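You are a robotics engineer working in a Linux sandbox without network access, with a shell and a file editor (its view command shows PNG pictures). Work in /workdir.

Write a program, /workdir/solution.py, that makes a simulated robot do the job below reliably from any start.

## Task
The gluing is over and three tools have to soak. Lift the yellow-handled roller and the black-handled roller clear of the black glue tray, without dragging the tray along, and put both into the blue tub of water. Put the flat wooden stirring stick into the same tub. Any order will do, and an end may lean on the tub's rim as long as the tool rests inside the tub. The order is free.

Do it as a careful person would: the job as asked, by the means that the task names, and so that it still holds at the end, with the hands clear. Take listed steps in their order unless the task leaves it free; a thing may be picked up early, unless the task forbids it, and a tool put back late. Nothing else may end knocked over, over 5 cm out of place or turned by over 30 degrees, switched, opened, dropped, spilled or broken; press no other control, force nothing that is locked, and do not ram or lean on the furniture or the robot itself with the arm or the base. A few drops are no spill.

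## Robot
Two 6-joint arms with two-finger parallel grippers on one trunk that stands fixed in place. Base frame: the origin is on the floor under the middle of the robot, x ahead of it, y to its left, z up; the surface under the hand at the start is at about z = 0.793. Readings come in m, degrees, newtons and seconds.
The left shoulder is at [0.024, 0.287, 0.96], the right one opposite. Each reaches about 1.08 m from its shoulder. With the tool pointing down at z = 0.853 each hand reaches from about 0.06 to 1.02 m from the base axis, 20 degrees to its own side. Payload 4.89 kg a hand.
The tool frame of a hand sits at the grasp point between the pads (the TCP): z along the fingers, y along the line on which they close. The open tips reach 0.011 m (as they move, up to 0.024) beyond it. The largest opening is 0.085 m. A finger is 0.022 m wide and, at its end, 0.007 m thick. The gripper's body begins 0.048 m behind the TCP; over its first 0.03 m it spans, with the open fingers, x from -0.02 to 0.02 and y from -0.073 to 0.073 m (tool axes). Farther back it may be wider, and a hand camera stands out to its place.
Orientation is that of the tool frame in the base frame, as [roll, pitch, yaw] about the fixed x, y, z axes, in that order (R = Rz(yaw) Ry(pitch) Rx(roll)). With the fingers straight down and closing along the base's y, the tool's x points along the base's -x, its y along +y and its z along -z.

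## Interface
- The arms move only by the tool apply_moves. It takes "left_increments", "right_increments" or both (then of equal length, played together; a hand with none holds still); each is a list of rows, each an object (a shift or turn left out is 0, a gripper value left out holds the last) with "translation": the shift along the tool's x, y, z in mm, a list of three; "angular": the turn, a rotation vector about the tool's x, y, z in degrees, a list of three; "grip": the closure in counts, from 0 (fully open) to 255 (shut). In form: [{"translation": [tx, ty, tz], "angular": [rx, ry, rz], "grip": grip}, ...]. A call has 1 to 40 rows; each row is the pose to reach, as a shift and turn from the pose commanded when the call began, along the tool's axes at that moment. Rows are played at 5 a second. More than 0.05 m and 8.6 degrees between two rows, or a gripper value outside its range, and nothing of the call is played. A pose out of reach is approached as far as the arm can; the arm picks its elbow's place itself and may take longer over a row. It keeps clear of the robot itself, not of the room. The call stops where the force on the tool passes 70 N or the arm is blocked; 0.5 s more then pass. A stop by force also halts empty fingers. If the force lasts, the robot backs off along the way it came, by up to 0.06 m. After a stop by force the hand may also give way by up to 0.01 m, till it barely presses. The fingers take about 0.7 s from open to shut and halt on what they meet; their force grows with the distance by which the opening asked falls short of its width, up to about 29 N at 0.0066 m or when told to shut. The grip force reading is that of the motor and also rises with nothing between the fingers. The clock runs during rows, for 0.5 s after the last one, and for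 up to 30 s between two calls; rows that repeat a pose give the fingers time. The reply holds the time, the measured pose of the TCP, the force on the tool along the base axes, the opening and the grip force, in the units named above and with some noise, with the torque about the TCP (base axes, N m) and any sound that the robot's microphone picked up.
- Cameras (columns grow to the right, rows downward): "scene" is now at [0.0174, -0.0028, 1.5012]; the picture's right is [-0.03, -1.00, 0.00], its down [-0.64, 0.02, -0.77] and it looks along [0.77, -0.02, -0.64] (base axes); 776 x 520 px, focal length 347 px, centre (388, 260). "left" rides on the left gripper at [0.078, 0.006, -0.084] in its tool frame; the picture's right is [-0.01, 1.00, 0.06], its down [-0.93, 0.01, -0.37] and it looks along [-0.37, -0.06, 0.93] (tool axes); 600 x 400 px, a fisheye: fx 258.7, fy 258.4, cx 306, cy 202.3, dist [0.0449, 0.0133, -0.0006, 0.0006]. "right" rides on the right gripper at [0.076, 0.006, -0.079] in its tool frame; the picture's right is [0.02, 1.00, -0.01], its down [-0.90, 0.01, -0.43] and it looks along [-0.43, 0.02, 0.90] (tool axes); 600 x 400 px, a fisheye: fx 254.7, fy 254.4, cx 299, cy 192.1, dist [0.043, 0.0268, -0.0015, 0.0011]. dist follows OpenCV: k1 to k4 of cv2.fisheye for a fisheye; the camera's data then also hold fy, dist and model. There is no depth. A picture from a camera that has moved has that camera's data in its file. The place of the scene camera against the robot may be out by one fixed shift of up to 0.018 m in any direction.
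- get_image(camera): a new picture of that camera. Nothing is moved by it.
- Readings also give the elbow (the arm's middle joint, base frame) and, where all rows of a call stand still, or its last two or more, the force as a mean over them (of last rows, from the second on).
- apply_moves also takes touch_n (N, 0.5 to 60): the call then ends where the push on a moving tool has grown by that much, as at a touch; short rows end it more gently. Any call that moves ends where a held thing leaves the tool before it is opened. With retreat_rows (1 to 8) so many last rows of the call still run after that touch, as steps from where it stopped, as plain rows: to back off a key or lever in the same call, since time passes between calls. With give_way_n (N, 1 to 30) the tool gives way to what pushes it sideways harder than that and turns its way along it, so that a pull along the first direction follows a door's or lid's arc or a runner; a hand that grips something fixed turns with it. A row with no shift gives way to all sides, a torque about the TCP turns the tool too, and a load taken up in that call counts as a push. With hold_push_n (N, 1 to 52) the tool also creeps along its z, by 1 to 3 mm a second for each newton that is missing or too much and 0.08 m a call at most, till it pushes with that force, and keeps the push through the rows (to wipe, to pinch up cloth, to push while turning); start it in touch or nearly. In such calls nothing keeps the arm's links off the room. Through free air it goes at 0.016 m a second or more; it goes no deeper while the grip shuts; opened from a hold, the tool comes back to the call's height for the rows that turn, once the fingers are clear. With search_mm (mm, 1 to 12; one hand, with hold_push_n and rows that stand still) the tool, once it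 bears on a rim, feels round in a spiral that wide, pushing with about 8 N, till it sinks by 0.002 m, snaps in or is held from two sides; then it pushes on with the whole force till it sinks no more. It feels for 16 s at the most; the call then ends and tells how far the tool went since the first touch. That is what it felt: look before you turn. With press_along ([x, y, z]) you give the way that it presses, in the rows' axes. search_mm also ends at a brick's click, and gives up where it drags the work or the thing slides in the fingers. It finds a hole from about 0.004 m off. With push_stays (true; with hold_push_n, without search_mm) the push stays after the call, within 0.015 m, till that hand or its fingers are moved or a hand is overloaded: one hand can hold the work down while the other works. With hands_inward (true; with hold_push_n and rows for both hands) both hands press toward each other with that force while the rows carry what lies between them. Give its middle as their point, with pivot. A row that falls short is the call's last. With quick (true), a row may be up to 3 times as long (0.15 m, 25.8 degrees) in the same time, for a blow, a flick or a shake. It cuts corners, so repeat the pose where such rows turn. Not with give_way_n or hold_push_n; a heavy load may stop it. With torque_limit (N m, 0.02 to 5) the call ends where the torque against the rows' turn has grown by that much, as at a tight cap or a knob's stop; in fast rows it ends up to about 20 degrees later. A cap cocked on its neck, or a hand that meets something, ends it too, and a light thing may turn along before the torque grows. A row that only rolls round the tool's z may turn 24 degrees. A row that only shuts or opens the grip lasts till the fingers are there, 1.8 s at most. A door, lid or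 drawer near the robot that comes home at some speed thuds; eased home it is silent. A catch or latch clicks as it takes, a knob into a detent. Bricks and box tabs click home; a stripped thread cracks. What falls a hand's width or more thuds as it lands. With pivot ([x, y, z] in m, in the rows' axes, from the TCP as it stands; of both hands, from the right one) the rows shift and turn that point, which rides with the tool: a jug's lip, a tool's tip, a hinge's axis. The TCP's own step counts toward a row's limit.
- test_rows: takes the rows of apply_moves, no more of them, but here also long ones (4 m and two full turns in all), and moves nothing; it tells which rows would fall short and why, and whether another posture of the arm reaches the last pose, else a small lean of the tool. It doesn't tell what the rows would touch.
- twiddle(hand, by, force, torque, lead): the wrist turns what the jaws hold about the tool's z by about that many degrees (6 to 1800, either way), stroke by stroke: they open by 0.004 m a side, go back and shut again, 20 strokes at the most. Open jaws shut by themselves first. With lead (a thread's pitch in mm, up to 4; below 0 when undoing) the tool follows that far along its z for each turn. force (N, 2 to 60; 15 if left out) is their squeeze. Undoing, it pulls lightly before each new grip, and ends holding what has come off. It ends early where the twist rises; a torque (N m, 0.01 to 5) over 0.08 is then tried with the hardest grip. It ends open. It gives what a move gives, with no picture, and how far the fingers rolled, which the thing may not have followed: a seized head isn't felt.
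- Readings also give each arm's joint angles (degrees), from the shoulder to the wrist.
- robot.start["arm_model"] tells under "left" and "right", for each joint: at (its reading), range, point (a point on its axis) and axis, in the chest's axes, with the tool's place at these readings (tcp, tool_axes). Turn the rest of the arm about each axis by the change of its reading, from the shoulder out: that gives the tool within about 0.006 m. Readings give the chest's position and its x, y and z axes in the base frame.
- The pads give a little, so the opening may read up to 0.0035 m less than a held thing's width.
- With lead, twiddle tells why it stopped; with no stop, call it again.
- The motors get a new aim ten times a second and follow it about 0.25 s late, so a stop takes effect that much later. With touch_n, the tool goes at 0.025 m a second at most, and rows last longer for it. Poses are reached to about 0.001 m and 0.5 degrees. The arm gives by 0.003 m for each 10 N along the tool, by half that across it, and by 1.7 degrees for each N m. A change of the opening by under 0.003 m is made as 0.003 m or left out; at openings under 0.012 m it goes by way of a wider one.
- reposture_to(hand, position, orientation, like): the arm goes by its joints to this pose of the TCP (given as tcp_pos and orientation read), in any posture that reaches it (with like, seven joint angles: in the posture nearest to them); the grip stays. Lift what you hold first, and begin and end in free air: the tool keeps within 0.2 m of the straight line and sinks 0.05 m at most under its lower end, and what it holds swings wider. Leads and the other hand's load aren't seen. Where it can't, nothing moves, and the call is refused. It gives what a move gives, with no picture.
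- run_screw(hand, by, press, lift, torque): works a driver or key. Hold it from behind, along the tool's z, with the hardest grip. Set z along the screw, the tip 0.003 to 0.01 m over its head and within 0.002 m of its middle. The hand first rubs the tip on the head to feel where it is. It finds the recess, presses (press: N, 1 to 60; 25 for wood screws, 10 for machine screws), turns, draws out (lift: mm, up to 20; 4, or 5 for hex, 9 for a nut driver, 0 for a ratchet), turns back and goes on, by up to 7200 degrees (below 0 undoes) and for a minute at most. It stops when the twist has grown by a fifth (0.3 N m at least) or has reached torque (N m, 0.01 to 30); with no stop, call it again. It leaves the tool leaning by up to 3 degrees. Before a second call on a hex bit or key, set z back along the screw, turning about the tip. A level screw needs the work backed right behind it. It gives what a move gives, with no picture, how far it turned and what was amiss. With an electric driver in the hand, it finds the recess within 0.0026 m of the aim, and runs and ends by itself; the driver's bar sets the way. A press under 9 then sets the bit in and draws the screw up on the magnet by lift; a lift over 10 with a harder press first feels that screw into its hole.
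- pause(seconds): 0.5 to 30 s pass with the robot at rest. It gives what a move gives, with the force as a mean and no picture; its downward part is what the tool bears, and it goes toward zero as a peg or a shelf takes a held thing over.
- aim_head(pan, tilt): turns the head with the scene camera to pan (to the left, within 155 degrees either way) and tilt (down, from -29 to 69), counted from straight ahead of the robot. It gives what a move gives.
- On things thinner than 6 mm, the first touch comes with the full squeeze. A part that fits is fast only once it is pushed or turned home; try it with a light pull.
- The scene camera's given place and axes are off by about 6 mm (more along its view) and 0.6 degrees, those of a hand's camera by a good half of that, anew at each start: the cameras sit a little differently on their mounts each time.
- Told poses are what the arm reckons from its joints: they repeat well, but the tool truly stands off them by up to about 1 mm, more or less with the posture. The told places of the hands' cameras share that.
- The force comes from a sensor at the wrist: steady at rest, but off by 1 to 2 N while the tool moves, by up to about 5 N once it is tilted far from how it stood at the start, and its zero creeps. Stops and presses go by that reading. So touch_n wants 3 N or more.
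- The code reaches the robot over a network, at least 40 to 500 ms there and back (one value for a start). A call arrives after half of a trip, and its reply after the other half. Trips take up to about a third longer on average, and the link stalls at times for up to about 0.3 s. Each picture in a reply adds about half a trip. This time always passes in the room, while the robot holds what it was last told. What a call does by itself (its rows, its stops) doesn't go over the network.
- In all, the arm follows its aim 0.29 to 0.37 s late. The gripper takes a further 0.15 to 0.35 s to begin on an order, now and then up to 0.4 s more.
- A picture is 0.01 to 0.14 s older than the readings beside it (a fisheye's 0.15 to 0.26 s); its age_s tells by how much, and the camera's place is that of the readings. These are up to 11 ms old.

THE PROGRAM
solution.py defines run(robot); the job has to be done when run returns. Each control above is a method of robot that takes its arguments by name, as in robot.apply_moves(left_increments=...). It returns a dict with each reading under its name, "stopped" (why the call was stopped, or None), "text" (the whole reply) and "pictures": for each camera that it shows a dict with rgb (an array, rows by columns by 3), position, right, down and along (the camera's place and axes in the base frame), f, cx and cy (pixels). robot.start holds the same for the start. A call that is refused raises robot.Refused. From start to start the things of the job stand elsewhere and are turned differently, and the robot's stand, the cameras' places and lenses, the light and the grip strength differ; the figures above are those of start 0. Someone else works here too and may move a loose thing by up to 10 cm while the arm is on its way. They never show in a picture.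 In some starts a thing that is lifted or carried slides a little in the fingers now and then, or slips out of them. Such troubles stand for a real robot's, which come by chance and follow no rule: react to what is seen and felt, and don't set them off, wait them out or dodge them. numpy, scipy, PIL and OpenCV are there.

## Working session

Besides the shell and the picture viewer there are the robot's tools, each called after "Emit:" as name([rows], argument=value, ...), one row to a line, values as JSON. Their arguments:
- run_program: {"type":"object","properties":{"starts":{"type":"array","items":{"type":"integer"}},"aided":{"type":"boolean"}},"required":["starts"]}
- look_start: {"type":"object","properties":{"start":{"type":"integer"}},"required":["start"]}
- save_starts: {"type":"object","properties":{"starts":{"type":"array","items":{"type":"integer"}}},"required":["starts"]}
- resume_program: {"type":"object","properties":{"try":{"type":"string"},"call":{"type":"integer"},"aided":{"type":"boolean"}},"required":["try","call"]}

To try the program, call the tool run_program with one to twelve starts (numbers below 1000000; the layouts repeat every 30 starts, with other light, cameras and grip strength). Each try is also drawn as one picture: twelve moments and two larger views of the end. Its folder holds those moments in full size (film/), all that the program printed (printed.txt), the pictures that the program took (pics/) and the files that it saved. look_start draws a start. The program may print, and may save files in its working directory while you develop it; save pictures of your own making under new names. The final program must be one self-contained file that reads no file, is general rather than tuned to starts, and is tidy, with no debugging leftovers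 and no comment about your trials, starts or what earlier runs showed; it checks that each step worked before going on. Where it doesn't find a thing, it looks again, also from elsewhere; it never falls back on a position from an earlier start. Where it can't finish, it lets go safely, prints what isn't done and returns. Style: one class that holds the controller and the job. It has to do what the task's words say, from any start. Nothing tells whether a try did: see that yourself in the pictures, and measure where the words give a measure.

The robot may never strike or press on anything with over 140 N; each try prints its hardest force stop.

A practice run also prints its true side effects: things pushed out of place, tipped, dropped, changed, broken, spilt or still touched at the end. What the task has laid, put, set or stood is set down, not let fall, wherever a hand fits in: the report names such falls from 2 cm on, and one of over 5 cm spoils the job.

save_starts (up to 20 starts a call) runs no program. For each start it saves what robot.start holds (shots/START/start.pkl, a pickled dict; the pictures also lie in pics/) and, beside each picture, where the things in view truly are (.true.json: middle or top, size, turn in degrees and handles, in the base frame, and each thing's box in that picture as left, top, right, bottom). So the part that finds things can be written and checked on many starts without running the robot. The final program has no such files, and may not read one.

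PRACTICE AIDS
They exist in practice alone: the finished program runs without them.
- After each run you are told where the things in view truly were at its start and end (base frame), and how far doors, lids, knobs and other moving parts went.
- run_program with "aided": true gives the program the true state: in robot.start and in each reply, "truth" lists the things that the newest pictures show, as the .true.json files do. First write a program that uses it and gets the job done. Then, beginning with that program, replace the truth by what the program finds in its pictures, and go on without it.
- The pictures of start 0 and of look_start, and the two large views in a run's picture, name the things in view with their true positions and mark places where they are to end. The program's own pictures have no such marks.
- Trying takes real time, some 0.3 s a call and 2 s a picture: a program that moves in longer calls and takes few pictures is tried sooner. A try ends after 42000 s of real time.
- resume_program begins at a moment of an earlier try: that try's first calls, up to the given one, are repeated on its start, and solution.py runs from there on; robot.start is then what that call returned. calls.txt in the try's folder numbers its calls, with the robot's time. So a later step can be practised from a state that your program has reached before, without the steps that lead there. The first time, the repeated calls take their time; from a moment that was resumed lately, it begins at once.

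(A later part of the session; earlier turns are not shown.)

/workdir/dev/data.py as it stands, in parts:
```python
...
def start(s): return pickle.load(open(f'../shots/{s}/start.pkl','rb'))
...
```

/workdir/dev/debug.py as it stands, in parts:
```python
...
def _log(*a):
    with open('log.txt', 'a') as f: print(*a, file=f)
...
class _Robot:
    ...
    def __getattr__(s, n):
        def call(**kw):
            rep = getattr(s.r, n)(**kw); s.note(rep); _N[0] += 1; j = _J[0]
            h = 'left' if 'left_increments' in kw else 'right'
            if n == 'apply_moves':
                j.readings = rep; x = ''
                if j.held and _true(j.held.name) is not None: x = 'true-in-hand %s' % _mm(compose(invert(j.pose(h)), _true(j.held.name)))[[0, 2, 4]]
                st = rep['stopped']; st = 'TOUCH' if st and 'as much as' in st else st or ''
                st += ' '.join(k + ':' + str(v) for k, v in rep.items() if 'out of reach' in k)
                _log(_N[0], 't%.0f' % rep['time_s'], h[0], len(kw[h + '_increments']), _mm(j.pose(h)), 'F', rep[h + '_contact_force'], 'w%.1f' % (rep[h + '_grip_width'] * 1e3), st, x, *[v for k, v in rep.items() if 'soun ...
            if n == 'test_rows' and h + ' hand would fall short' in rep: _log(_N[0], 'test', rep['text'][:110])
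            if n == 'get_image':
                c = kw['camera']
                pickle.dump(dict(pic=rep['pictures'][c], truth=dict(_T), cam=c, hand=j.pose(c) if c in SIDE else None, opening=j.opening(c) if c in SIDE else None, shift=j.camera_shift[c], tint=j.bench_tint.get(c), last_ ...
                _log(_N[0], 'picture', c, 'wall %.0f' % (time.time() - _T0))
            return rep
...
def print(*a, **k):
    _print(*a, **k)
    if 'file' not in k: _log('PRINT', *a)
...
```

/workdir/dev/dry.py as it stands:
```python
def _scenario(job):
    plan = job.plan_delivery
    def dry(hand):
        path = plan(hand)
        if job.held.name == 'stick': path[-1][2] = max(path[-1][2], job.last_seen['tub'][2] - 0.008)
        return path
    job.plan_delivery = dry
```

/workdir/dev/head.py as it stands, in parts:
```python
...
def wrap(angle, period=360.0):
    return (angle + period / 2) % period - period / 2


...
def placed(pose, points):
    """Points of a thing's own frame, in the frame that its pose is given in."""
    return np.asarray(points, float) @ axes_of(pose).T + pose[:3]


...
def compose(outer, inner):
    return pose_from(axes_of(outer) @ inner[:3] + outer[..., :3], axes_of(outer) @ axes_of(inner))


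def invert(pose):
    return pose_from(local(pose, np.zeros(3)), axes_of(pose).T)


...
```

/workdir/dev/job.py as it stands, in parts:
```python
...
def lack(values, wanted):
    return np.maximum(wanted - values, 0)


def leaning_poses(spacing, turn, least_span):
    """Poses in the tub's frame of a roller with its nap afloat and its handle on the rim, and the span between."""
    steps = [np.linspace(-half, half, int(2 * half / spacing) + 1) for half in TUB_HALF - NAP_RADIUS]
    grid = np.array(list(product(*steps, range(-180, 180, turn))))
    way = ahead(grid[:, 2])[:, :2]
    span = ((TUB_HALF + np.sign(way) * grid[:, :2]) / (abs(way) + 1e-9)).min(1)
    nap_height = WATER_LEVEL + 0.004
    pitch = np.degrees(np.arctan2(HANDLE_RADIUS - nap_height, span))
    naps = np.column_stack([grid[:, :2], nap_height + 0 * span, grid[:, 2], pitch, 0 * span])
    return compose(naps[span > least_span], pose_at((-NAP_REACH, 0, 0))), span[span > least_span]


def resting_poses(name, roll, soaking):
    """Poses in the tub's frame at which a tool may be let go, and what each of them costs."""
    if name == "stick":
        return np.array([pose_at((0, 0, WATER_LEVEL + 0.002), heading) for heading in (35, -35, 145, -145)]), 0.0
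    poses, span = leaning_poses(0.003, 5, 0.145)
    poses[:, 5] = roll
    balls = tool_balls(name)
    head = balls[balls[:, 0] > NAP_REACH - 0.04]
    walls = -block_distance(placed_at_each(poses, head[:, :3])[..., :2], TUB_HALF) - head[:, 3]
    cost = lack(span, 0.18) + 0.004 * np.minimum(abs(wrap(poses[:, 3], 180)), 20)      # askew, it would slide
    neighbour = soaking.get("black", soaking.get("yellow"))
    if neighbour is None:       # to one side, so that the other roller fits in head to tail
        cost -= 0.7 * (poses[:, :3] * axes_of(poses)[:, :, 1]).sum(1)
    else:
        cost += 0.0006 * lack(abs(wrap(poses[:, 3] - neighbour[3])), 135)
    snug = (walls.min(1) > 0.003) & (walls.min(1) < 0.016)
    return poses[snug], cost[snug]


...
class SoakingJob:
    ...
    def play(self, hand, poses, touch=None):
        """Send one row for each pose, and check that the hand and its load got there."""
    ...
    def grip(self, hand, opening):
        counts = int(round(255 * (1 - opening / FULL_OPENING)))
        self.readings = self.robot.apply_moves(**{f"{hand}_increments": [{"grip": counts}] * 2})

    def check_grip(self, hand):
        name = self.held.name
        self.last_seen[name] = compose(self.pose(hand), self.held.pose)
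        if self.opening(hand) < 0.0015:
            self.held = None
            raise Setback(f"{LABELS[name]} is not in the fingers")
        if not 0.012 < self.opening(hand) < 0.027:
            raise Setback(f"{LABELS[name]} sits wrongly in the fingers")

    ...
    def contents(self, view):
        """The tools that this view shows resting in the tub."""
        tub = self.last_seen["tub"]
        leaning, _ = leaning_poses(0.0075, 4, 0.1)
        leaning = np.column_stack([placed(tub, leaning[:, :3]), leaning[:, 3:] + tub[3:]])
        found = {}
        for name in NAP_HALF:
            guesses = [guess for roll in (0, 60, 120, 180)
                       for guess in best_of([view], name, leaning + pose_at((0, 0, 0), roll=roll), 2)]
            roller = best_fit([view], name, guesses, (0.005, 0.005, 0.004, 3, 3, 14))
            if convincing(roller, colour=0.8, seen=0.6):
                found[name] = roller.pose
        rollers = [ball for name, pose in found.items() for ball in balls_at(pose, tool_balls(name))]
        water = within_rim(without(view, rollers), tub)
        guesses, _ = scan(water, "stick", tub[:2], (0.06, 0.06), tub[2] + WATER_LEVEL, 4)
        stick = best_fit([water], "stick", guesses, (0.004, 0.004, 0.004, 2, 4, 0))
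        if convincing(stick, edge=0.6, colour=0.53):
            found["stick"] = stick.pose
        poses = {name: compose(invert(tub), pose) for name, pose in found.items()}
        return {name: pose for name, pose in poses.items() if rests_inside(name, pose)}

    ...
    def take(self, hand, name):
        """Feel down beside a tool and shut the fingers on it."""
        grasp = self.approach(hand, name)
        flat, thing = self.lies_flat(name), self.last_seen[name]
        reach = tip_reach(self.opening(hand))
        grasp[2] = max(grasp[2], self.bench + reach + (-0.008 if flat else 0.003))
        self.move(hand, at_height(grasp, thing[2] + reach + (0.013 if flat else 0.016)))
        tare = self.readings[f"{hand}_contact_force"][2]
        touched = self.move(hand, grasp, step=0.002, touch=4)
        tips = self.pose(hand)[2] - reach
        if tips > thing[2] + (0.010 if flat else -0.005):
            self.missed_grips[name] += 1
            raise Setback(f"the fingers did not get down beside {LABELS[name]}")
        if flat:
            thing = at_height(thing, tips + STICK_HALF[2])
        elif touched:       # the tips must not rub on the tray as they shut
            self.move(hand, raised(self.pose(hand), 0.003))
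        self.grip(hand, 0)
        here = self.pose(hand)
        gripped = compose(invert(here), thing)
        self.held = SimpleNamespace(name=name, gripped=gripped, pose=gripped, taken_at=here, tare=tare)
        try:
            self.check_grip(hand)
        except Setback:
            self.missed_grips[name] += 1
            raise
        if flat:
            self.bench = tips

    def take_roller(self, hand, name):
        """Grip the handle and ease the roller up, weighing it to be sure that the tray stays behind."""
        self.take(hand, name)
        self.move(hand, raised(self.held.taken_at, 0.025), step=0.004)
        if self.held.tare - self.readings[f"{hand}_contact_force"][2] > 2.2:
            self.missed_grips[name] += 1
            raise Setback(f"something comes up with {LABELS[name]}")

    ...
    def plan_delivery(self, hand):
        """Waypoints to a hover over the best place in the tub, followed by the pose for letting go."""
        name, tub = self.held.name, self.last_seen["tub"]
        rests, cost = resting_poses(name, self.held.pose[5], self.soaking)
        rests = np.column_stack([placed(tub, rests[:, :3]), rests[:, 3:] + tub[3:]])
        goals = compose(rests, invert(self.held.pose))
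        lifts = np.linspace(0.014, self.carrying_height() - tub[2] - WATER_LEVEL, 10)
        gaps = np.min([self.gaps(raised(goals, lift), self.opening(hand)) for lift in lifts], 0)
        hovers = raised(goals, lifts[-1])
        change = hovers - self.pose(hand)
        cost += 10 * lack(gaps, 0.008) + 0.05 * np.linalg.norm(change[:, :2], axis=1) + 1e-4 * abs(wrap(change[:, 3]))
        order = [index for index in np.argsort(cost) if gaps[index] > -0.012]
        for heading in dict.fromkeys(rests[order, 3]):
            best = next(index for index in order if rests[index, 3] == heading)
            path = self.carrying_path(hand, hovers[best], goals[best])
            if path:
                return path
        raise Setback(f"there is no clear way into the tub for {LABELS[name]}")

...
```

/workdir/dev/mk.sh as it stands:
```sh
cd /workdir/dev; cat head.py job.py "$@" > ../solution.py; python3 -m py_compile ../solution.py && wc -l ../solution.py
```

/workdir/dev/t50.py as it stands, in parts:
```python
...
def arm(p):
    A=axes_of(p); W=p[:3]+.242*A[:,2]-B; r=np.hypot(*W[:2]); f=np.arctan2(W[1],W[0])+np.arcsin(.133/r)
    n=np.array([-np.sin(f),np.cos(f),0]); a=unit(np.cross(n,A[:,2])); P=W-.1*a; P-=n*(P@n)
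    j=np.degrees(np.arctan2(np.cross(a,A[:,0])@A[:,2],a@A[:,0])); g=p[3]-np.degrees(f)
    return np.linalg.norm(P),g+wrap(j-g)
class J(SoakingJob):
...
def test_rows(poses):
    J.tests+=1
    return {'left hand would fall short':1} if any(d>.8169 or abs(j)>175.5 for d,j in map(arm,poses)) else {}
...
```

```bash
cd /workdir; grep -rhoi "[a-z_' ]*mean[^=]\{0,80\}" runs/00[1-5]*/printed.txt | head -5; grep -E "^1(1[6-9]|2[0-9]) test" runs/024_start48/log.txt | cut -c32-130; grep "SEE survey box" runs/024_start48/log.txt
```

```text
hort: row 6, 7, 8, 9 (row 6: joint 6 at its end (1 is at the shoulder); short by 0.003 m
hort: row 6, 7, 8, 9 (row 6: joint 6 at its end (1 is at the shoulder); short by 0.019 m
hort: row 6, 7, 8, 9 (row 6: joint 6 at its end (1 is at the shoulder); short by 0.004 m
hort: row 6, 7, 8, 9 (row 6: joint 6 at its end (1 is at the shoulder); short by 0.019 m
hort: row 6, 7, 8, 9 (row 6: joint 6 at its end (1 is at the shoulder); short by 0.004 m
hort: row 6, 7, 8, 9 (row 6: joint 6 at its end (1 is at the shoulder); short by 0.01 m 
hort: row 7, 8, 9, 10 (row 7: joint 6 at its end (1 is at the shoulder); short by 0.002 
hort: row 6, 7, 8, 9 (row 6: joint 6 at its end (1 is at the shoulder); short by 0.023 m
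hort: row 6, 7, 8, 9 (row 6: joint 6 at its end (1 is at the shoulder); short by 0.004 m
hort: row 6, 7, 8 (row 6: joint 6 at its end (1 is at the shoulder); short by 0.004 m an
hort: row 8, 9 (row 8: joint 6 at its end (1 is at the shoulder); short by 0.099 m and 2
hort: row 6, 7, 8, 9 (row 6: joint 6 at its end (1 is at the shoulder); short by 0.022 m
hort: row 6, 7, 8, 9 (row 6: joint 6 at its end (1 is at the shoulder); short by 0.004 m
   SEE survey box ok [ 850.  -295.6  930.3   -1.6    0.     0. ] e0.86 c0.98 s0.86 err [ 7.  -7.6  0.3  0.4  0. ]
```

```bash
cd /workdir/dev; cat > t51.py <<'E'
from t50 import *
def tr(poses):
    A=np.array([arm(p) for p in poses]); print('  end',(poses[-3]*[1e3,1e3,1e3,1,1,1]).round(),'j7',A[:,1].round())
    return test_rows(poses)
j=J(SimpleNamespace(start={},test_rows=tr)); P=lambda *v:np.array(v)/[1e3,1e3,1e3,1,1,1]
tub=j.last_seen['tub']=P(500.9,47.9,875.1,-24.5,0,0); j.bench=.794; j.box=P(850,-295.6,930.3,-1.6,0,0)
j.soaking['black']=compose(invert(tub),P(418.8,103.9,878.5,-24.8,14.9,2.5)); j.p=P(700,219,881,0,2,0)
j.held=SimpleNamespace(name='yellow',pose=P(25.3,-.5,-5.9,.6,-.1,4.5))
j.plan_delivery('left')
E
python3 t51.py
```

```text
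  end [602. -45. 900. 155.  17.  -0.] j7 [  6.  48.  89.  89. 137. 185. 185. 187. 183.]
  end [ 602.  -45.  900. -205.   17.   -0.] j7 [   6.  -37.  -78.  -78. -126. -175. -175. -173. -177.]
  end [609. -29. 900. 160.  17.  -0.] j7 [  6.  49.  91.  91. 140. 189. 189. 191. 187.]
  end [ 609.  -29.  900. -200.   17.   -0.] j7 [   6.  -36.  -76.  -76. -123. -171. -171. -169. -173.]
```

```bash
cd /workdir/dev && python3 - <<'E'
s=open('job.py').read()
def rep(a,b):
    global s
    assert s.count(a)==1,(s.count(a),a)
    s=s.replace(a,b)
rep('''    cost = lack(span, 0.18) + 0.004 * np.minimum(abs(wrap(poses[:, 3], 180)), 20)      # askew, it would slide
''','''    cost = lack(span, 0.18) + 0.004 * np.minimum(abs(wrap(poses[:, 3], 180)), 20)
''')
rep('''    else:
        cost += 0.0006 * lack(abs(wrap(poses[:, 3] - neighbour[3])), 135)
''','''    else:                       # head to tail, and not from a corner, whence it would slide in
        cost += 0.0006 * lack(abs(wrap(poses[:, 3] - neighbour[3])), 135) + 0.6 * abs(poses[:, 1])
''')
rep('''        rests = np.column_stack([placed(tub, rests[:, :3]), rests[:, 3:] + tub[3:]])
        goals = compose(rests, invert(self.held.pose))
''','''        goals = compose(out_of_tub_frame(tub, rests), invert(self.held.pose))
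''')
rep('''        leaning, _ = leaning_poses(0.0075, 4, 0.1)
        leaning = np.column_stack([placed(tub, leaning[:, :3]), leaning[:, 3:] + tub[3:]])
''','''        leaning = out_of_tub_frame(tub, leaning_poses(0.0075, 4, 0.1)[0])
''')
rep('''def leaning_poses(''','''def out_of_tub_frame(tub, poses):
    return np.column_stack([placed(tub, poses[:, :3]), poses[:, 3:] + tub[3:]])


def leaning_poses(''')
rep('''        for heading in dict.fromkeys(rests[order, 3]):
            best = next(index for index in order if rests[index, 3] == heading)
''','''        headings = rests[:, 3].round() % 360
        for heading in dict.fromkeys(headings[order]):
            best = next(index for index in order if headings[index] == heading)
''')
rep('''        tare = self.readings[f"{hand}_contact_force"][2]
''','''        tare = self.weight_on(hand)
''')
rep('''        if self.held.tare - self.readings[f"{hand}_contact_force"][2] > 2.2:
''','''        if self.weight_on(hand) - self.held.tare > 2.2:
''')
rep('''    def check_grip(self, hand):
''','''    def weight_on(self, hand):
        self.readings = self.robot.pause(seconds=1)
        return -self.readings[f"{hand}_contact_force"][2]

    def check_grip(self, hand):
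''')
open('job.py','w').write(s)
d=open('debug.py').read()
d=d.replace("            if n == 'test_rows' and","            if n == 'pause': _log(_N[0], 'pause', {k[:5] + k[-12:]: v for k, v in rep.items() if 'force' in k and 'finger' not in k})\n            if n == 'test_rows' and")
open('debug.py','w').write(d)
E
cat > drop.py <<'E'
_dry = _scenario
def _scenario(job):
    _dry(job)
    rnd = np.random.default_rng(int(job.robot.start['pictures']['scene']['rgb'].sum()))
    todo = {('black', 'yellow')[rnd.integers(2)]: rnd.uniform(.15, .95)}; play = job.play
    def dropping(hand, poses, touch=None):
        if job.held and job.held.name in todo and len(poses) > 14 and np.linalg.norm(job.last_seen['tub'][:2] - (.502, .047)) > .008:
            k = int(len(poses) * todo.pop(job.held.name)); play(hand, poses[:k]); _log('DROP', job.held.name)
            job.grip(hand, .04); job.grip(hand, 0); job.check_grip(hand)
        return play(hand, poses, touch)
    job.play = dropping
E
sh mk.sh debug.py dry.py drop.py
```

```text
1305 ../solution.py
```

Emit:
run_program(starts=[48,18,121,122,123,126,127,128,129,131,134,136], aided=true)

```text
start 48: the program ran to its end; ended at 371 s after 164 calls; force stops 0; side effects: stirring stick was let fall 3 cm into its place; picture: runs/025_start48/film.png
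truly, at the start (base frame, m): yellow glue roller middle [0.79, 0.208, 0.847], turned -91.0 degrees; rinsing tub middle [0.502, 0.047, 0.834], turned -25.0 degrees; black glue roller middle [0.791, 0.302, 0.847], turned -91.0 degrees; stirring stick middle [0.537, -0.363, 0.796], turned 154.0 degrees; plain gift box middle [0.843, -0.288, 0.93], turned -92.0 degrees; orange squeegee middle [0.741, -0.044, 0.797], turned -84.0 degrees; steel spacing ruler middle [0.847, -0.115, 0.795], turned -2.0 degrees; paper strip middle [0.847, 0.035, 0.795], its own corners [[0.682, 0.026, 0.795], [1.012, 0.019, 0.795], [1.012, 0.044, 0.795], [0.682, 0.051, 0.795]], 100% lying open; stationery drawer middle [0.581, -0.018, 0.696], slid to 0.0 (shut 0.0, open 0.3); paper strip middle [0.848, 0.069, 0.795], its own corners [[0.683, 0.062, 0.795], [1.012, 0.051, 0.795], [1.013, 0.076, 0.795], [0.683, 0.087, 0.795]], 100% lying open; rubber stamp middle [0.711, -0.494, 0.833], turned -92.0 degrees
truly, at the end (base frame, m): yellow glue roller middle [0.521, -0.012, 0.862], turned 43.0 degrees; rinsing tub middle [0.502, 0.047, 0.834], turned -25.0 degrees; black glue roller middle [0.472, 0.069, 0.866], turned -115.0 degrees; stirring stick middle [0.501, 0.046, 0.829], turned 117.0 degrees; paper scrap middle [0.452, 0.615, 0.798], its own corners [[0.463, 0.626, 0.798], [0.438, 0.621, 0.797], [0.442, 0.604, 0.797], [0.467, 0.609, 0.798]], 100% lying open; spray bottle trigger middle [0.813, -0.739, 1.02], turned to -0.0 degrees (shut 0.0, open 20.0); order card middle [0.698, -0.614, 0.795], turned -89.0 degrees; cardboard glue board middle [0.71, 0.623, 0.799], turned -92.0 degrees; rubber stamp middle [0.711, -0.494, 0.833], turned -92.0 degrees; order card middle [0.694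, -0.749, 0.795], turned -96.0 degrees; ribbon drawer middle [0.566, -0.53, 0.696], slid to 0.0 (shut 0.0, open 0.3); tool drawer middle [0.597, 0.544, 0.696], slid to 0.0 (shut 0.0, open 0.3)
truly, parts that move: stationery drawer slides from 0 (shut) to 300 (open) mm: 0 at the start, 0 to 0 on the way, 0 at the end; tool drawer slides from 0 (shut) to 300 (open) mm: 0 at the start, 0 to 0 on the way, 0 at the end; spray bottle trigger turns from 0 (shut) to 20 (open) degrees: -0 at the start, -0 to -0 on the way, -0 at the end; ribbon drawer slides from 0 (shut) to 300 (open) mm: 0 at the start, 0 to 0 on the way, 0 at the end; top drawer unit drawer slides from 0 (shut) to 455 (open) mm: 0 at the start, 0 to 0 on the way, 0 at the end; roller nap turns from 0 (shut) to 360 (open) degrees: -1.5 at the start, -1.5 to 5.4 on the way, 5.4 at the end; roller nap turns from 0 (shut) to 360 (open) degrees: -1.6 at the start, -1.6 to -1.5 on the way, -1.5 at the end; roller nap turns from 0 (shut) to 360 (open) degrees: -1.5 at the start, -1.5 to -1.5 on the way, -1.5 at the end
Setback: the stirring stick is not in the fingers.
All three tools are in the tub.

start 18: the program ran to its end; ended at 282 s after 142 calls; force stops 0; side effects: stirring stick was let fall 2 cm into its place; picture: runs/025_start18/film.png
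truly, at the start (base frame, m): yellow glue roller middle [0.79, 0.208, 0.847], turned -91.0 degrees; rinsing tub middle [0.502, 0.047, 0.834], turned -25.0 degrees; black glue roller middle [0.791, 0.302, 0.847], turned -91.0 degrees; stirring stick middle [0.537, -0.363, 0.796], turned 154.0 degrees; plain gift box middle [0.842, -0.288, 0.93], turned -92.0 degrees; orange squeegee middle [0.741, -0.044, 0.797], turned -84.0 degrees
truly, at the end (base frame, m): yellow glue roller middle [0.524, -0.016, 0.863], turned 42.0 degrees; rinsing tub middle [0.502, 0.047, 0.834], turned -25.0 degrees; black glue roller middle [0.464, 0.069, 0.868], turned -116.0 degrees; stirring stick middle [0.508, 0.049, 0.828], turned 109.0 degrees; paper scrap middle [0.453, 0.615, 0.798], its own corners [[0.463, 0.626, 0.798], [0.438, 0.621, 0.797], [0.442, 0.604, 0.797], [0.467, 0.609, 0.798]], 100% lying open; spray bottle trigger middle [0.812, -0.739, 1.02], turned to -0.0 degrees (shut 0.0, open 20.0); order card middle [0.698, -0.614, 0.795], turned -89.0 degrees; cardboard glue board middle [0.71, 0.623, 0.799], turned -92.0 degrees; rubber stamp middle [0.711, -0.495, 0.833], turned -92.0 degrees; order card middle [0.694, -0.749, 0.795], turned -96.0 degrees; ribbon drawer middle [0.566, -0.53, 0.696], slid to 0.0 (shut 0.0, open 0.3); tool drawer middle [0.598, 0.544, 0.696], slid to 0.0 (shut 0.0, open 0.3)
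truly, parts that move: tool drawer slides from 0 (shut) to 300 (open) mm: 0 at the start, 0 to 0 on the way, 0 at the end; spray bottle trigger turns from 0 (shut) to 20 (open) degrees: -0 at the start, -0 to -0 on the way, -0 at the end; ribbon drawer slides from 0 (shut) to 300 (open) mm: 0 at the start, 0 to 0 on the way, 0 at the end; stationery drawer slides from 0 (shut) to 300 (open) mm: 0 at the start, 0 to 0 on the way, 0 at the end; top drawer unit drawer slides from 0 (shut) to 455 (open) mm: 0 at the start, 0 to 0 on the way, 0 at the end; roller nap turns from 0 (shut) to 360 (open) degrees: -1.5 at the start, -28.4 to -1.5 on the way, -28.4 at the end; roller nap turns from 0 (shut) to 360 (open) degrees: -1.6 at the start, -2.3 to -1.6 on the way, -2.3 at the end; roller nap turns from 0 (shut) to 360 (open) degrees: -1.5 at the start, -1.5 to -1.5 on the way, -1.5 at the end
All three tools are in the tub.

start 121: the program ran to its end; ended at 312 s after 144 calls; force stops 0; side effects: stirring stick was let fall 3 cm into its place; picture: runs/025_start121/film.png
truly, at the start (base frame, m): yellow glue roller middle [0.819, 0.263, 0.855], turned -84.0 degrees; rinsing tub middle [0.557, 0.142, 0.843], turned 86.0 degrees; black glue roller middle [0.81, 0.357, 0.855], turned -85.0 degrees; stirring stick middle [0.632, -0.327, 0.805], turned 117.0 degrees; glue tray middle [0.91, 0.335, 0.826], turned -85.0 degrees; orange squeegee middle [0.745, 0.018, 0.806], turned -82.0 degrees
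truly, at the end (base frame, m): yellow glue roller middle [0.529, 0.104, 0.87], turned -14.0 degrees; rinsing tub middle [0.557, 0.142, 0.843], turned 86.0 degrees; black glue roller middle [0.567, 0.178, 0.874], turned 176.0 degrees; stirring stick middle [0.552, 0.148, 0.837], turned 133.0 degrees; paper scrap middle [0.474, 0.663, 0.806], its own corners [[0.485, 0.674, 0.806], [0.46, 0.669, 0.806], [0.463, 0.652, 0.806], [0.488, 0.658, 0.806]], 100% lying open; spray bottle trigger middle [0.854, -0.686, 1.028], turned to -0.0 degrees (shut 0.0, open 20.0); cardboard glue board middle [0.731, 0.675, 0.807], turned -91.0 degrees; order card middle [0.737, -0.562, 0.803], turned -88.0 degrees; order card middle [0.735, -0.697, 0.803], turned -95.0 degrees; rubber stamp middle [0.749, -0.442, 0.842], turned -91.0 degrees; tool drawer middle [0.62, 0.595, 0.705], slid to 0.0 (shut 0.0, open 0.3)
truly, parts that move: tool drawer slides from 0 (shut) to 300 (open) mm: 0 at the start, 0 to 0 on the way, 0 at the end; spray bottle trigger turns from 0 (shut) to 20 (open) degrees: -0 at the start, -0 to -0 on the way, -0 at the end; stationery drawer slides from 0 (shut) to 300 (open) mm: 0 at the start, 0 to 0 on the way, 0 at the end; roller nap turns from 0 (shut) to 360 (open) degrees: -1.5 at the start, -54.7 to -1.5 on the way, -53.8 at the end; ribbon drawer slides from 0 (shut) to 300 (open) mm: 0 at the start, 0 to 0 on the way, 0 at the end; top drawer unit drawer slides from 0 (shut) to 455 (open) mm: 0 at the start, 0 to 0 on the way, 0 at the end; roller nap turns from 0 (shut) to 360 (open) degrees: -1.5 at the start, -1.5 to -1.5 on the way, -1.5 at the end; roller nap turns from 0 (shut) to 360 (open) degrees: -1.6 at the start, -1.6 to -1.6 on the way,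 -1.6 at the end
Setback: the yellow-handled roller is not in the fingers.
All three tools are in the tub.

start 122: the program ran to its end; ended at 563 s after 225 calls; force stops 0; side effects: yellow roller was dropped, not set down; yellow glue roller was let fall 15 cm into its place; stirring stick was let fall 3 cm into its place; picture: runs/025_start122/film.png
truly, at the start (base frame, m): yellow glue roller middle [0.81, 0.241, 0.842], turned -87.0 degrees; rinsing tub middle [0.579, -0.023, 0.83], turned -120.0 degrees; black glue roller middle [0.805, 0.335, 0.842], turned -87.0 degrees; stirring stick middle [0.596, -0.419, 0.792], turned 68.0 degrees
truly, at the end (base frame, m): yellow glue roller middle [0.539, 0.027, 0.838], turned -91.0 degrees; rinsing tub middle [0.579, -0.023, 0.83], turned -120.0 degrees; black glue roller middle [0.606, 0.004, 0.861], turned 150.0 degrees; stirring stick middle [0.596, 0.002, 0.825], turned 109.0 degrees; paper scrap middle [0.487, 0.646, 0.793], its own corners [[0.498, 0.656, 0.793], [0.473, 0.651, 0.793], [0.476, 0.635, 0.793], [0.502, 0.64, 0.793]], 100% lying open; spray bottle trigger middle [0.846, -0.709, 1.015], turned to -0.0 degrees (shut 0.0, open 20.0); order card middle [0.731, -0.584, 0.79], turned -89.0 degrees; cardboard glue board middle [0.745, 0.653, 0.794], turned -92.0 degrees; order card middle [0.727, -0.719, 0.79], turned -96.0 degrees; rubber stamp middle [0.745, -0.464, 0.829], turned -92.0 degrees
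truly, parts that move: spray bottle trigger turns from 0 (shut) to 20 (open) degrees: -0 at the start, -0 to -0 on the way, -0 at the end; stationery drawer slides from 0 (shut) to 300 (open) mm: 0 at the start, 0 to 0 on the way, 0 at the end; ribbon drawer slides from 0 (shut) to 300 (open) mm: 0 at the start, 0 to 0 on the way, 0 at the end; top drawer unit drawer slides from 0 (shut) to 455 (open) mm: 0 at the start, 0 to 0 on the way, 0 at the end; roller nap turns from 0 (shut) to 360 (open) degrees: -1.6 at the start, -1.6 to -1.6 on the way, -1.6 at the end; roller nap turns from 0 (shut) to 360 (open) degrees: -1.5 at the start, -1.5 to -1.5 on the way, -1.5 at the end; tool drawer slides from 0 (shut) to 300 (open) mm: 0 at the start, 0 to 0 on the way, 0 at the end; roller nap turns from 0 (shut) to 360 (open) degrees: -1.2 at the start, -1.2 to -1.2 on the way, -1.2 at the end
Setback: the stirring stick is not in the fingers.
Setback: the yellow-handled roller is not in the fingers.
Setback: the yellow-handled roller is not where it was seen.
Could not find the yellow-handled roller.
Could not find the yellow-handled roller.
Not done, not seen in the tub: the yellow-handled roller.

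start 123: the program ran to its end; ended at 383 s after 187 calls; force stops 1, the hardest at 101 N; side effects: stirring stick was let fall 3 cm into its place; picture: runs/025_start123/film.png
truly, at the start (base frame, m): yellow glue roller middle [0.799, 0.196, 0.85], turned -90.0 degrees; rinsing tub middle [0.532, 0.105, 0.837], turned 55.0 degrees; black glue roller middle [0.8, 0.29, 0.85], turned -90.0 degrees; stirring stick middle [0.588, -0.261, 0.799], turned -96.0 degrees; glue tray middle [0.898, 0.258, 0.82], turned -90.0 degrees; roller nap middle [0.92, 0.3, 0.846], turned to -1.6 degrees (shut 0.0, open 360.0); roller nap middle [0.919, 0.206, 0.846], turned to -1.5 degrees (shut 0.0, open 360.0); plain gift box middle [0.881, -0.287, 0.933], turned -95.0 degrees; orange squeegee middle [0.77, -0.053, 0.8], turned -68.0 degrees; paper strip middle [0.861, 0.13, 0.798], its own corners [[0.696, 0.121, 0.798], [1.026, 0.115, 0.798], [1.027, 0.14, 0.798], [0.697, 0.146, 0.797]], 100% lying open
truly, at the end (base frame, m): yellow glue roller middle [0.485, 0.09, 0.865], turned -42.0 degrees; rinsing tub middle [0.532, 0.105, 0.837], turned 55.0 degrees; black glue roller middle [0.561, 0.129, 0.869], turned 145.0 degrees; stirring stick middle [0.532, 0.104, 0.832], turned -74.0 degrees; paper scrap middle [0.456, 0.598, 0.801], its own corners [[0.466, 0.609, 0.8], [0.441, 0.603, 0.8], [0.445, 0.587, 0.8], [0.47, 0.592, 0.801]], 100% lying open; spray bottle trigger middle [0.839, -0.75, 1.023], turned to -0.0 degrees (shut 0.0, open 20.0); cardboard glue board middle [0.713, 0.61, 0.802], turned -91.0 degrees; order card middle [0.722, -0.627, 0.797], turned -88.0 degrees; rubber stamp middle [0.734, -0.507, 0.836], turned -91.0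 degrees; order card middle [0.72, -0.762, 0.797], turned -95.0 degrees; ribbon drawer middle [0.589, -0.545, 0.699], slid to 0.0 (shut 0.0, open 0.3)
truly, parts that move: roller nap turns from 0 (shut) to 360 (open) degrees: -1.6 at the start, -1.6 to -1.6 on the way, -1.6 at the end; roller nap turns from 0 (shut) to 360 (open) degrees: -1.5 at the start, -1.5 to -1.5 on the way, -1.5 at the end; tool drawer slides from 0 (shut) to 300 (open) mm: 0 at the start, 0 to 0 on the way, 0 at the end; spray bottle trigger turns from 0 (shut) to 20 (open) degrees: -0 at the start, -0 to -0 on the way, -0 at the end; ribbon drawer slides from 0 (shut) to 300 (open) mm: 0 at the start, 0 to 0 on the way, 0 at the end; stationery drawer slides from 0 (shut) to 300 (open) mm: 0 at the start, 0 to 0 on the way, 0 at the end; roller nap turns from 0 (shut) to 360 (open) degrees: -1.5 at the start, -335.3 to 3.3 on the way, 3.3 at the end; top drawer unit drawer slides from 0 (shut) to 455 (open) mm: 0 at the start, 0 to 0 on the way, 0 at the end
Setback: the black-handled roller is not in the fingers.
Setback: stopped in row 4 (left hand): the force on the tool passed its limit at 101 N (the readings are from after the stop); the commanded pose is now the measured one.
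All three tools are in the tub.

start 126: the program ran to its end; ended at 307 s after 145 calls; force stops 0; side effects: stirring stick was let fall 3 cm into its place; picture: runs/025_start126/film.png
truly, at the start (base frame, m): yellow glue roller middle [0.817, 0.117, 0.852], turned -96.0 degrees; rinsing tub middle [0.512, 0.06, 0.84], turned -122.0 degrees; black glue roller middle [0.827, 0.211, 0.852], turned -96.0 degrees; stirring stick middle [0.499, -0.39, 0.802], turned 144.0 degrees; plain gift box middle [0.799, -0.373, 0.936], turned -94.0 degrees; orange squeegee middle [0.73, -0.117, 0.803], turned -92.0 degrees
truly, at the end (base frame, m): yellow glue roller middle [0.514, 0.011, 0.867], turned 156.0 degrees; rinsing tub middle [0.512, 0.06, 0.84], turned -122.0 degrees; black glue roller middle [0.525, 0.095, 0.871], turned -32.0 degrees; stirring stick middle [0.513, 0.06, 0.834], turned 96.0 degrees; paper scrap middle [0.505, 0.553, 0.803], its own corners [[0.517, 0.563, 0.803], [0.491, 0.56, 0.803], [0.493, 0.543, 0.803], [0.519, 0.547, 0.803]], 100% lying open; rubber stamp middle [0.685, -0.572, 0.839], turned -96.0 degrees; spray bottle trigger middle [0.768, -0.823, 1.025], turned to -0.0 degrees (shut 0.0, open 20.0); order card middle [0.663, -0.69, 0.8], turned -93.0 degrees; order card middle [0.649, -0.824, 0.8], turned -100.0 degrees; ribbon drawer middle [0.537, -0.597, 0.702], slid to 0.0 (shut 0.0, open 0.3); cardboard glue board middle [0.763, 0.543, 0.804], turned -96.0 degrees
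truly, parts that move: spray bottle trigger turns from 0 (shut) to 20 (open) degrees: -0 at the start, -0 to -0 on the way, -0 at the end; ribbon drawer slides from 0 (shut) to 300 (open) mm: 0 at the start, 0 to 0 on the way, 0 at the end; stationery drawer slides from 0 (shut) to 300 (open) mm: 0 at the start, 0 to 0 on the way, 0 at the end; top drawer unit drawer slides from 0 (shut) to 455 (open) mm: 0 at the start, 0 to 0 on the way, 0 at the end; roller nap turns from 0 (shut) to 360 (open) degrees: -1.5 at the start, -264.6 to -1.1 on the way, -11.1 at the end; roller nap turns from 0 (shut) to 360 (open) degrees: -1.6 at the start, -1.6 to -1.6 on the way, -1.6 at the end; roller nap turns from 0 (shut) to 360 (open) degrees: -1.5 at the start, -1.5 to -1.5 on the way, -1.5 at the end; tool drawer slides from 0 (shut) to 300 (open) mm: 0 at the start, 0 to 0 on the way, 0 at the end
Setback: the black-handled roller is not in the fingers.
All three tools are in the tub.

start 127: the program ran to its end; ended at 448 s after 174 calls; force stops 0; side effects: stirring stick was let fall 2 cm into its place; picture: runs/025_start127/film.png
truly, at the start (base frame, m): yellow glue roller middle [0.798, 0.246, 0.86], turned -96.0 degrees; rinsing tub middle [0.524, 0.011, 0.847], turned -89.0 degrees; black glue roller middle [0.793, 0.328, 0.86], turned -88.0 degrees; stirring stick middle [0.629, -0.339, 0.809], turned -83.0 degrees; plain gift box middle [0.869, -0.261, 0.943], turned -94.0 degrees; glue tray middle [0.892, 0.3, 0.83], turned -88.0 degrees; rubber stamp middle [0.74, -0.477, 0.846], turned -91.0 degrees
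truly, at the end (base frame, m): yellow glue roller middle [0.494, -0.038, 0.873], turned -39.0 degrees; rinsing tub middle [0.524, 0.011, 0.847], turned -89.0 degrees; black glue roller middle [0.521, 0.051, 0.879], turned 177.0 degrees; stirring stick middle [0.496, 0.002, 0.837], turned -62.0 degrees; paper scrap middle [0.46, 0.627, 0.81], its own corners [[0.47, 0.638, 0.81], [0.445, 0.633, 0.81], [0.449, 0.616, 0.81], [0.474, 0.622, 0.81]], 100% lying open; spray bottle trigger middle [0.846, -0.72, 1.032], turned to -0.0 degrees (shut 0.0, open 20.0); cardboard glue board middle [0.717, 0.64, 0.811], turned -90.0 degrees; order card middle [0.729, -0.597, 0.807], turned -88.0 degrees; rubber stamp middle [0.74, -0.477, 0.846], turned -91.0 degrees; order card middle [0.727, -0.732, 0.807], turned -95.0 degrees
truly, parts that move: tool drawer slides from 0 (shut) to 300 (open) mm: 0 at the start, 0 to 0 on the way, 0 at the end; spray bottle trigger turns from 0 (shut) to 20 (open) degrees: -0 at the start, -0 to -0 on the way, -0 at the end; ribbon drawer slides from 0 (shut) to 300 (open) mm: 0 at the start, 0 to 0 on the way, 0 at the end; stationery drawer slides from 0 (shut) to 300 (open) mm: 0 at the start, 0 to 0 on the way, 0 at the end; top drawer unit drawer slides from 0 (shut) to 455 (open) mm: 0 at the start, 0 to 0 on the way, 0 at the end; roller nap turns from 0 (shut) to 360 (open) degrees: -1.6 at the start, -1.6 to -1.6 on the way, -1.6 at the end; roller nap turns from 0 (shut) to 360 (open) degrees: -1.6 at the start, -1.6 to -1.6 on the way, -1.6 at the end; roller nap turns from 0 (shut) to 360 (open) degrees: -1.3 at the start, -1.3 to -1.3 on the way, -1.3 at the end
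Setback: the black-handled roller is not in the fingers.
Setback: something comes up with the black-handled roller.
All three tools are in the tub.

start 128: the program ran to its end; ended at 325 s after 153 calls; force stops 0; side effects: stirring stick was let fall 2 cm into its place; picture: runs/025_start128/film.png
truly, at the start (base frame, m): yellow glue roller middle [0.85, 0.276, 0.848], turned -90.0 degrees; rinsing tub middle [0.576, 0.216, 0.836], turned -179.0 degrees; black glue roller middle [0.85, 0.37, 0.848], turned -90.0 degrees; stirring stick middle [0.564, -0.351, 0.798], turned 157.0 degrees; orange squeegee middle [0.769, 0.027, 0.799], turned -105.0 degrees; plain gift box middle [0.89, -0.235, 0.932], turned -90.0 degrees; stationery drawer middle [0.643, 0.041, 0.698], slid to 0.0 (shut 0.0, open 0.3)
truly, at the end (base frame, m): yellow glue roller middle [0.615, 0.198, 0.865], turned 86.0 degrees; rinsing tub middle [0.576, 0.216, 0.836], turned -179.0 degrees; black glue roller middle [0.538, 0.23, 0.868], turned -90.0 degrees; stirring stick middle [0.573, 0.218, 0.83], turned 135.0 degrees; paper scrap middle [0.496, 0.67, 0.799], its own corners [[0.507, 0.681, 0.799], [0.482, 0.676, 0.799], [0.486, 0.659, 0.799], [0.511, 0.665, 0.799]], 100% lying open; cardboard glue board middle [0.754, 0.686, 0.8], turned -90.0 degrees; spray bottle trigger middle [0.896, -0.673, 1.021], turned to -0.0 degrees (shut 0.0, open 20.0); order card middle [0.778, -0.686, 0.796], turned -94.0 degrees; order card middle [0.778, -0.551, 0.796], turned -87.0 degrees
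truly, parts that move: stationery drawer slides from 0 (shut) to 300 (open) mm: 0 at the start, 0 to 0 on the way, 0 at the end; spray bottle trigger turns from 0 (shut) to 20 (open) degrees: -0 at the start, -0 to -0 on the way, -0 at the end; roller nap turns from 0 (shut) to 360 (open) degrees: -1.5 at the start, -136.5 to -1.5 on the way, -136.5 at the end; ribbon drawer slides from 0 (shut) to 300 (open) mm: 0 at the start, 0 to 0 on the way, 0 at the end; top drawer unit drawer slides from 0 (shut) to 455 (open) mm: 0 at the start, 0 to 0 on the way, 0 at the end; roller nap turns from 0 (shut) to 360 (open) degrees: -1.5 at the start, -1.7 to -1.5 on the way, -1.7 at the end; roller nap turns from 0 (shut) to 360 (open) degrees: -1.6 at the start, -1.6 to -1.6 on the way, -1.6 at the end; tool drawer slides from 0 (shut) to 300 (open) mm: 0 at the start, 0 to 0 on the way, 0 at the end
Setback: the black-handled roller is not in the fingers.
All three tools are in the tub.

start 129: the program ran to its end; ended at 429 s after 181 calls; force stops 0; side effects: stirring stick was let fall 2 cm into its place; picture: runs/025_start129/film.png
truly, at the start (base frame, m): yellow glue roller middle [0.805, 0.289, 0.851], turned -87.0 degrees; rinsing tub middle [0.535, 0.229, 0.838], turned 23.0 degrees; black glue roller middle [0.8, 0.382, 0.851], turned -87.0 degrees; stirring stick middle [0.675, -0.173, 0.8], turned 135.0 degrees; glue tray middle [0.9, 0.356, 0.821], turned -87.0 degrees; roller nap middle [0.92, 0.399, 0.847], turned to -1.6 degrees (shut 0.0, open 360.0); roller nap middle [0.924, 0.305, 0.847], turned to -1.5 degrees (shut 0.0, open 360.0); cardboard glue board middle [0.696, 0.695, 0.803], turned -87.0 degrees; paper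 scrap middle [0.44, 0.666, 0.802], its own corners [[0.45, 0.677, 0.802], [0.426, 0.67, 0.801], [0.43, 0.654, 0.802], [0.455, 0.661, 0.802]], 100% lying open; paper strip middle [0.876, 0.226, 0.799], its own corners [[0.712, 0.206, 0.799], [1.042, 0.222, 0.799], [1.04, 0.247, 0.799], [0.711, 0.231, 0.799]], 100% lying open
truly, at the end (base frame, m): yellow glue roller middle [0.585, 0.205, 0.868], turned -65.0 degrees; rinsing tub middle [0.535, 0.229, 0.838], turned 23.0 degrees; black glue roller middle [0.498, 0.222, 0.87], turned -67.0 degrees; stirring stick middle [0.538, 0.231, 0.832], turned 74.0 degrees; paper scrap middle [0.44, 0.666, 0.802], its own corners [[0.45, 0.677, 0.802], [0.426, 0.67, 0.801], [0.43, 0.654, 0.802], [0.455, 0.661, 0.802]], 100% lying open; cardboard glue board middle [0.696, 0.695, 0.803], turned -87.0 degrees; tool drawer middle [0.591, 0.607, 0.701], slid to 0.0 (shut 0.0, open 0.3); spray bottle trigger middle [0.913, -0.654, 1.024], turned to -0.0 degrees (shut 0.0, open 20.0)
truly, parts that move: roller nap turns from 0 (shut) to 360 (open) degrees: -1.6 at the start, -1.6 to -1.6 on the way, -1.6 at the end; roller nap turns from 0 (shut) to 360 (open) degrees: -1.5 at the start, -1.6 to -1.5 on the way, -1.6 at the end; tool drawer slides from 0 (shut) to 300 (open) mm: 0 at the start, 0 to 0 on the way, 0 at the end; spray bottle trigger turns from 0 (shut) to 20 (open) degrees: -0 at the start, -0 to -0 on the way, -0 at the end; stationery drawer slides from 0 (shut) to 300 (open) mm: 0 at the start, 0 to 0 on the way, 0 at the end; roller nap turns from 0 (shut) to 360 (open) degrees: -1.5 at the start, -1.6 to -1.3 on the way, -1.5 at the end; ribbon drawer slides from 0 (shut) to 300 (open) mm: 0 at the start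, 0 to 0 on the way, 0 at the end; top drawer unit drawer slides from 0 (shut) to 455 (open) mm: 0 at the start, 0 to 0 on the way, 0 at the end
Setback: the yellow-handled roller is not in the fingers.
Setback: the fingers did not get down beside the yellow-handled roller.
Setback: the fingers did not get down beside the yellow-handled roller.
All three tools are in the tub.

start 131: the program ran to its end; ended at 349 s after 161 calls; force stops 0; side effects: stirring stick was let fall 2 cm into its place; picture: runs/025_start131/film.png
truly, at the start (base frame, m): yellow glue roller middle [0.846, 0.215, 0.856], turned -83.0 degrees; rinsing tub middle [0.576, 0.155, 0.843], turned 56.0 degrees; black glue roller middle [0.835, 0.308, 0.856], turned -83.0 degrees; stirring stick middle [0.599, -0.146, 0.805], turned 32.0 degrees; paper scrap middle [0.49, 0.599, 0.806], its own corners [[0.5, 0.611, 0.806], [0.476, 0.604, 0.806], [0.48, 0.588, 0.806], [0.505, 0.594, 0.806]], 100% lying open
truly, at the end (base frame, m): yellow glue roller middle [0.537, 0.135, 0.872], turned -40.0 degrees; rinsing tub middle [0.576, 0.155, 0.843], turned 56.0 degrees; black glue roller middle [0.607, 0.178, 0.875], turned 146.0 degrees; stirring stick middle [0.591, 0.173, 0.837], turned 7.0 degrees; paper scrap middle [0.49, 0.599, 0.806], its own corners [[0.5, 0.611, 0.806], [0.476, 0.604, 0.806], [0.48, 0.588, 0.806], [0.505, 0.594, 0.806]], 100% lying open; cardboard glue board middle [0.747, 0.619, 0.807], turned -89.0 degrees
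truly, parts that move: stationery drawer slides from 0 (shut) to 300 (open) mm: 0 at the start, 0 to 0 on the way, 0 at the end; roller nap turns from 0 (shut) to 360 (open) degrees: -1.5 at the start, -2.1 to -1.5 on the way, -2.1 at the end; roller nap turns from 0 (shut) to 360 (open) degrees: -1.6 at the start, -1.6 to -1.5 on the way, -1.5 at the end; ribbon drawer slides from 0 (shut) to 300 (open) mm: 0 at the start, 0 to 0 on the way, 0 at the end; roller nap turns from 0 (shut) to 360 (open) degrees: -1.5 at the start, -1.5 to -1.5 on the way, -1.5 at the end; tool drawer slides from 0 (shut) to 300 (open) mm: 0 at the start, 0 to 0 on the way, 0 at the end; roller nap turns from 0 (shut) to 360 (open) degrees: -0.8 at the start, -0.8 to -0.8 on the way, -0.8 at the end; roller nap turns from 0 (shut) to 360 (open) degrees: -1.1 at the start, -1.1 to -1.1 on the way, -1.1 at the end
Setback: the stirring stick is not where it was seen.
Setback: the black-handled roller is not in the fingers.
All three tools are in the tub.

start 134: the program ran to its end; ended at 331 s after 147 calls; force stops 0; side effects: stirring stick was let fall 3 cm into its place; picture: runs/025_start134/film.png
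truly, at the start (base frame, m): yellow glue roller middle [0.791, 0.25, 0.853], turned -85.0 degrees; rinsing tub middle [0.553, 0.01, 0.84], turned -108.0 degrees; black glue roller middle [0.783, 0.343, 0.853], turned -85.0 degrees; stirring stick middle [0.649, -0.31, 0.802], turned 107.0 degrees; glue tray middle [0.883, 0.321, 0.823], turned -85.0 degrees; roller nap middle [0.901, 0.365, 0.849], turned to -1.6 degrees (shut 0.0, open 360.0); roller nap middle [0.91, 0.271, 0.849], turned to -1.5 degrees (shut 0.0, open 360.0); paper strip middle [0.863, 0.193, 0.8], its own corners [[0.7, 0.166, 0.8], [1.029, 0.195, 0.8], [1.027, 0.22, 0.8], [0.698, 0.191, 0.8]], 100% lying open; paper strip middle [0.867, 0.159, 0.8], its own corners [[0.704, 0.13, 0.8], [1.032, 0.163, 0.8], [1.029, 0.188, 0.8], [0.701, 0.155, 0.8]], 100% lying open; orange squeegee middle [0.78, 0.0, 0.803], turned -81.0 degrees; cardboard glue board middle [0.665, 0.654, 0.804], turned -84.0 degrees; paper strip middle [0.87, 0.121, 0.8], its own corners [[0.707, 0.094, 0.8], [1.036, 0.123, 0.8], [1.033, 0.148, 0.8], [0.705, 0.119, 0.8]], 100% lying open
truly, at the end (base frame, m): yellow glue roller middle [0.512, -0.019, 0.867], turned -26.0 degrees; rinsing tub middle [0.553, 0.01, 0.84], turned -108.0 degrees; black glue roller middle [0.57, 0.042, 0.872], turned 162.0 degrees; stirring stick middle [0.551, 0.014, 0.834], turned 120.0 degrees; paper scrap middle [0.41, 0.614, 0.803], its own corners [[0.42, 0.626, 0.803], [0.395, 0.618, 0.803], [0.401, 0.602, 0.803], [0.425, 0.61, 0.803]], 100% lying open; cardboard glue board middle [0.665, 0.654, 0.804], turned -84.0 degrees; tool drawer middle [0.563, 0.562, 0.702], slid to 0.0 (shut 0.0, open 0.3)
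truly, parts that move: roller nap turns from 0 (shut) to 360 (open) degrees: -1.6 at the start, -1.7 to -1.6 on the way, -1.7 at the end; roller nap turns from 0 (shut) to 360 (open) degrees: -1.5 at the start, -1.6 to -1.5 on the way, -1.6 at the end; tool drawer slides from 0 (shut) to 300 (open) mm: 0 at the start, 0 to 0 on the way, 0 at the end; stationery drawer slides from 0 (shut) to 300 (open) mm: 0 at the start, 0 to 0 on the way, 0 at the end; ribbon drawer slides from 0 (shut) to 300 (open) mm: 0 at the start, 0 to 0 on the way, 0 at the end; top drawer unit drawer slides from 0 (shut) to 455 (open) mm: 0 at the start, 0 to 0 on the way, 0 at the end; roller nap turns from 0 (shut) to 360 (open) degrees: -1.5 at the start, -115.3 to -1.5 on the way, -115.3 at the end; roller nap turns from 0 (shut) to 360 (open) degrees: -1.2 at the start, -1.2 to -1.2 on the way, -1.2 at the end
Setback: the yellow-handled roller is not in the fingers.
All three tools are in the tub.

start 136: the program ran to its end; ended at 302 s after 118 calls; force stops 0; side effects: black roller was dropped, not set down; black glue roller was let fall 10 cm into its place; picture: runs/025_start136/film.png
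truly, at the start (base frame, m): yellow glue roller middle [0.862, 0.159, 0.856], turned -93.0 degrees; rinsing tub middle [0.642, -0.074, 0.843], turned 177.0 degrees; black glue roller middle [0.867, 0.253, 0.856], turned -93.0 degrees; stirring stick middle [0.657, -0.248, 0.805], turned 149.0 degrees
truly, at the end (base frame, m): yellow glue roller middle [0.681, -0.066, 0.872], turned 83.0 degrees; rinsing tub middle [0.642, -0.074, 0.843], turned 177.0 degrees; black glue roller middle [0.598, -0.033, 0.877], turned -106.0 degrees; stirring stick middle [0.643, -0.066, 0.838], turned 133.0 degrees; paper scrap middle [0.537, 0.561, 0.807], its own corners [[0.549, 0.571, 0.807], [0.523, 0.567, 0.806], [0.526, 0.55, 0.806], [0.552, 0.555, 0.807]], 100% lying open; rubber stamp middle [0.773, -0.554, 0.842], turned -93.0 degrees; order card middle [0.757, -0.673, 0.804], turned -90.0 degrees; spray bottle trigger middle [0.869, -0.801, 1.029], turned to -0.0 degrees (shut 0.0, open 20.0)
truly, parts that move: spray bottle trigger turns from 0 (shut) to 20 (open) degrees: -0 at the start, -0 to -0 on the way, -0 at the end; ribbon drawer slides from 0 (shut) to 300 (open) mm: 0 at the start, 0 to 0 on the way, 0 at the end; stationery drawer slides from 0 (shut) to 300 (open) mm: 0 at the start, 0 to 0 on the way, 0 at the end; roller nap turns from 0 (shut) to 360 (open) degrees: -1.5 at the start, -1.5 to 42.2 on the way, 42.2 at the end; roller nap turns from 0 (shut) to 360 (open) degrees: -1.6 at the start, -1.6 to -1.6 on the way, -1.6 at the end; roller nap turns from 0 (shut) to 360 (open) degrees: -1.5 at the start, -1.5 to -1.5 on the way, -1.5 at the end; tool drawer slides from 0 (shut) to 300 (open) mm: 0 at the start, 0 to 0 on the way, 0 at the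 end; roller nap turns from 0 (shut) to 360 (open) degrees: -1.3 at the start, -1.3 to -1.3 on the way, -1.3 at the end
Setback: the black-handled roller is not in the fingers.
All three tools are in the tub.
```

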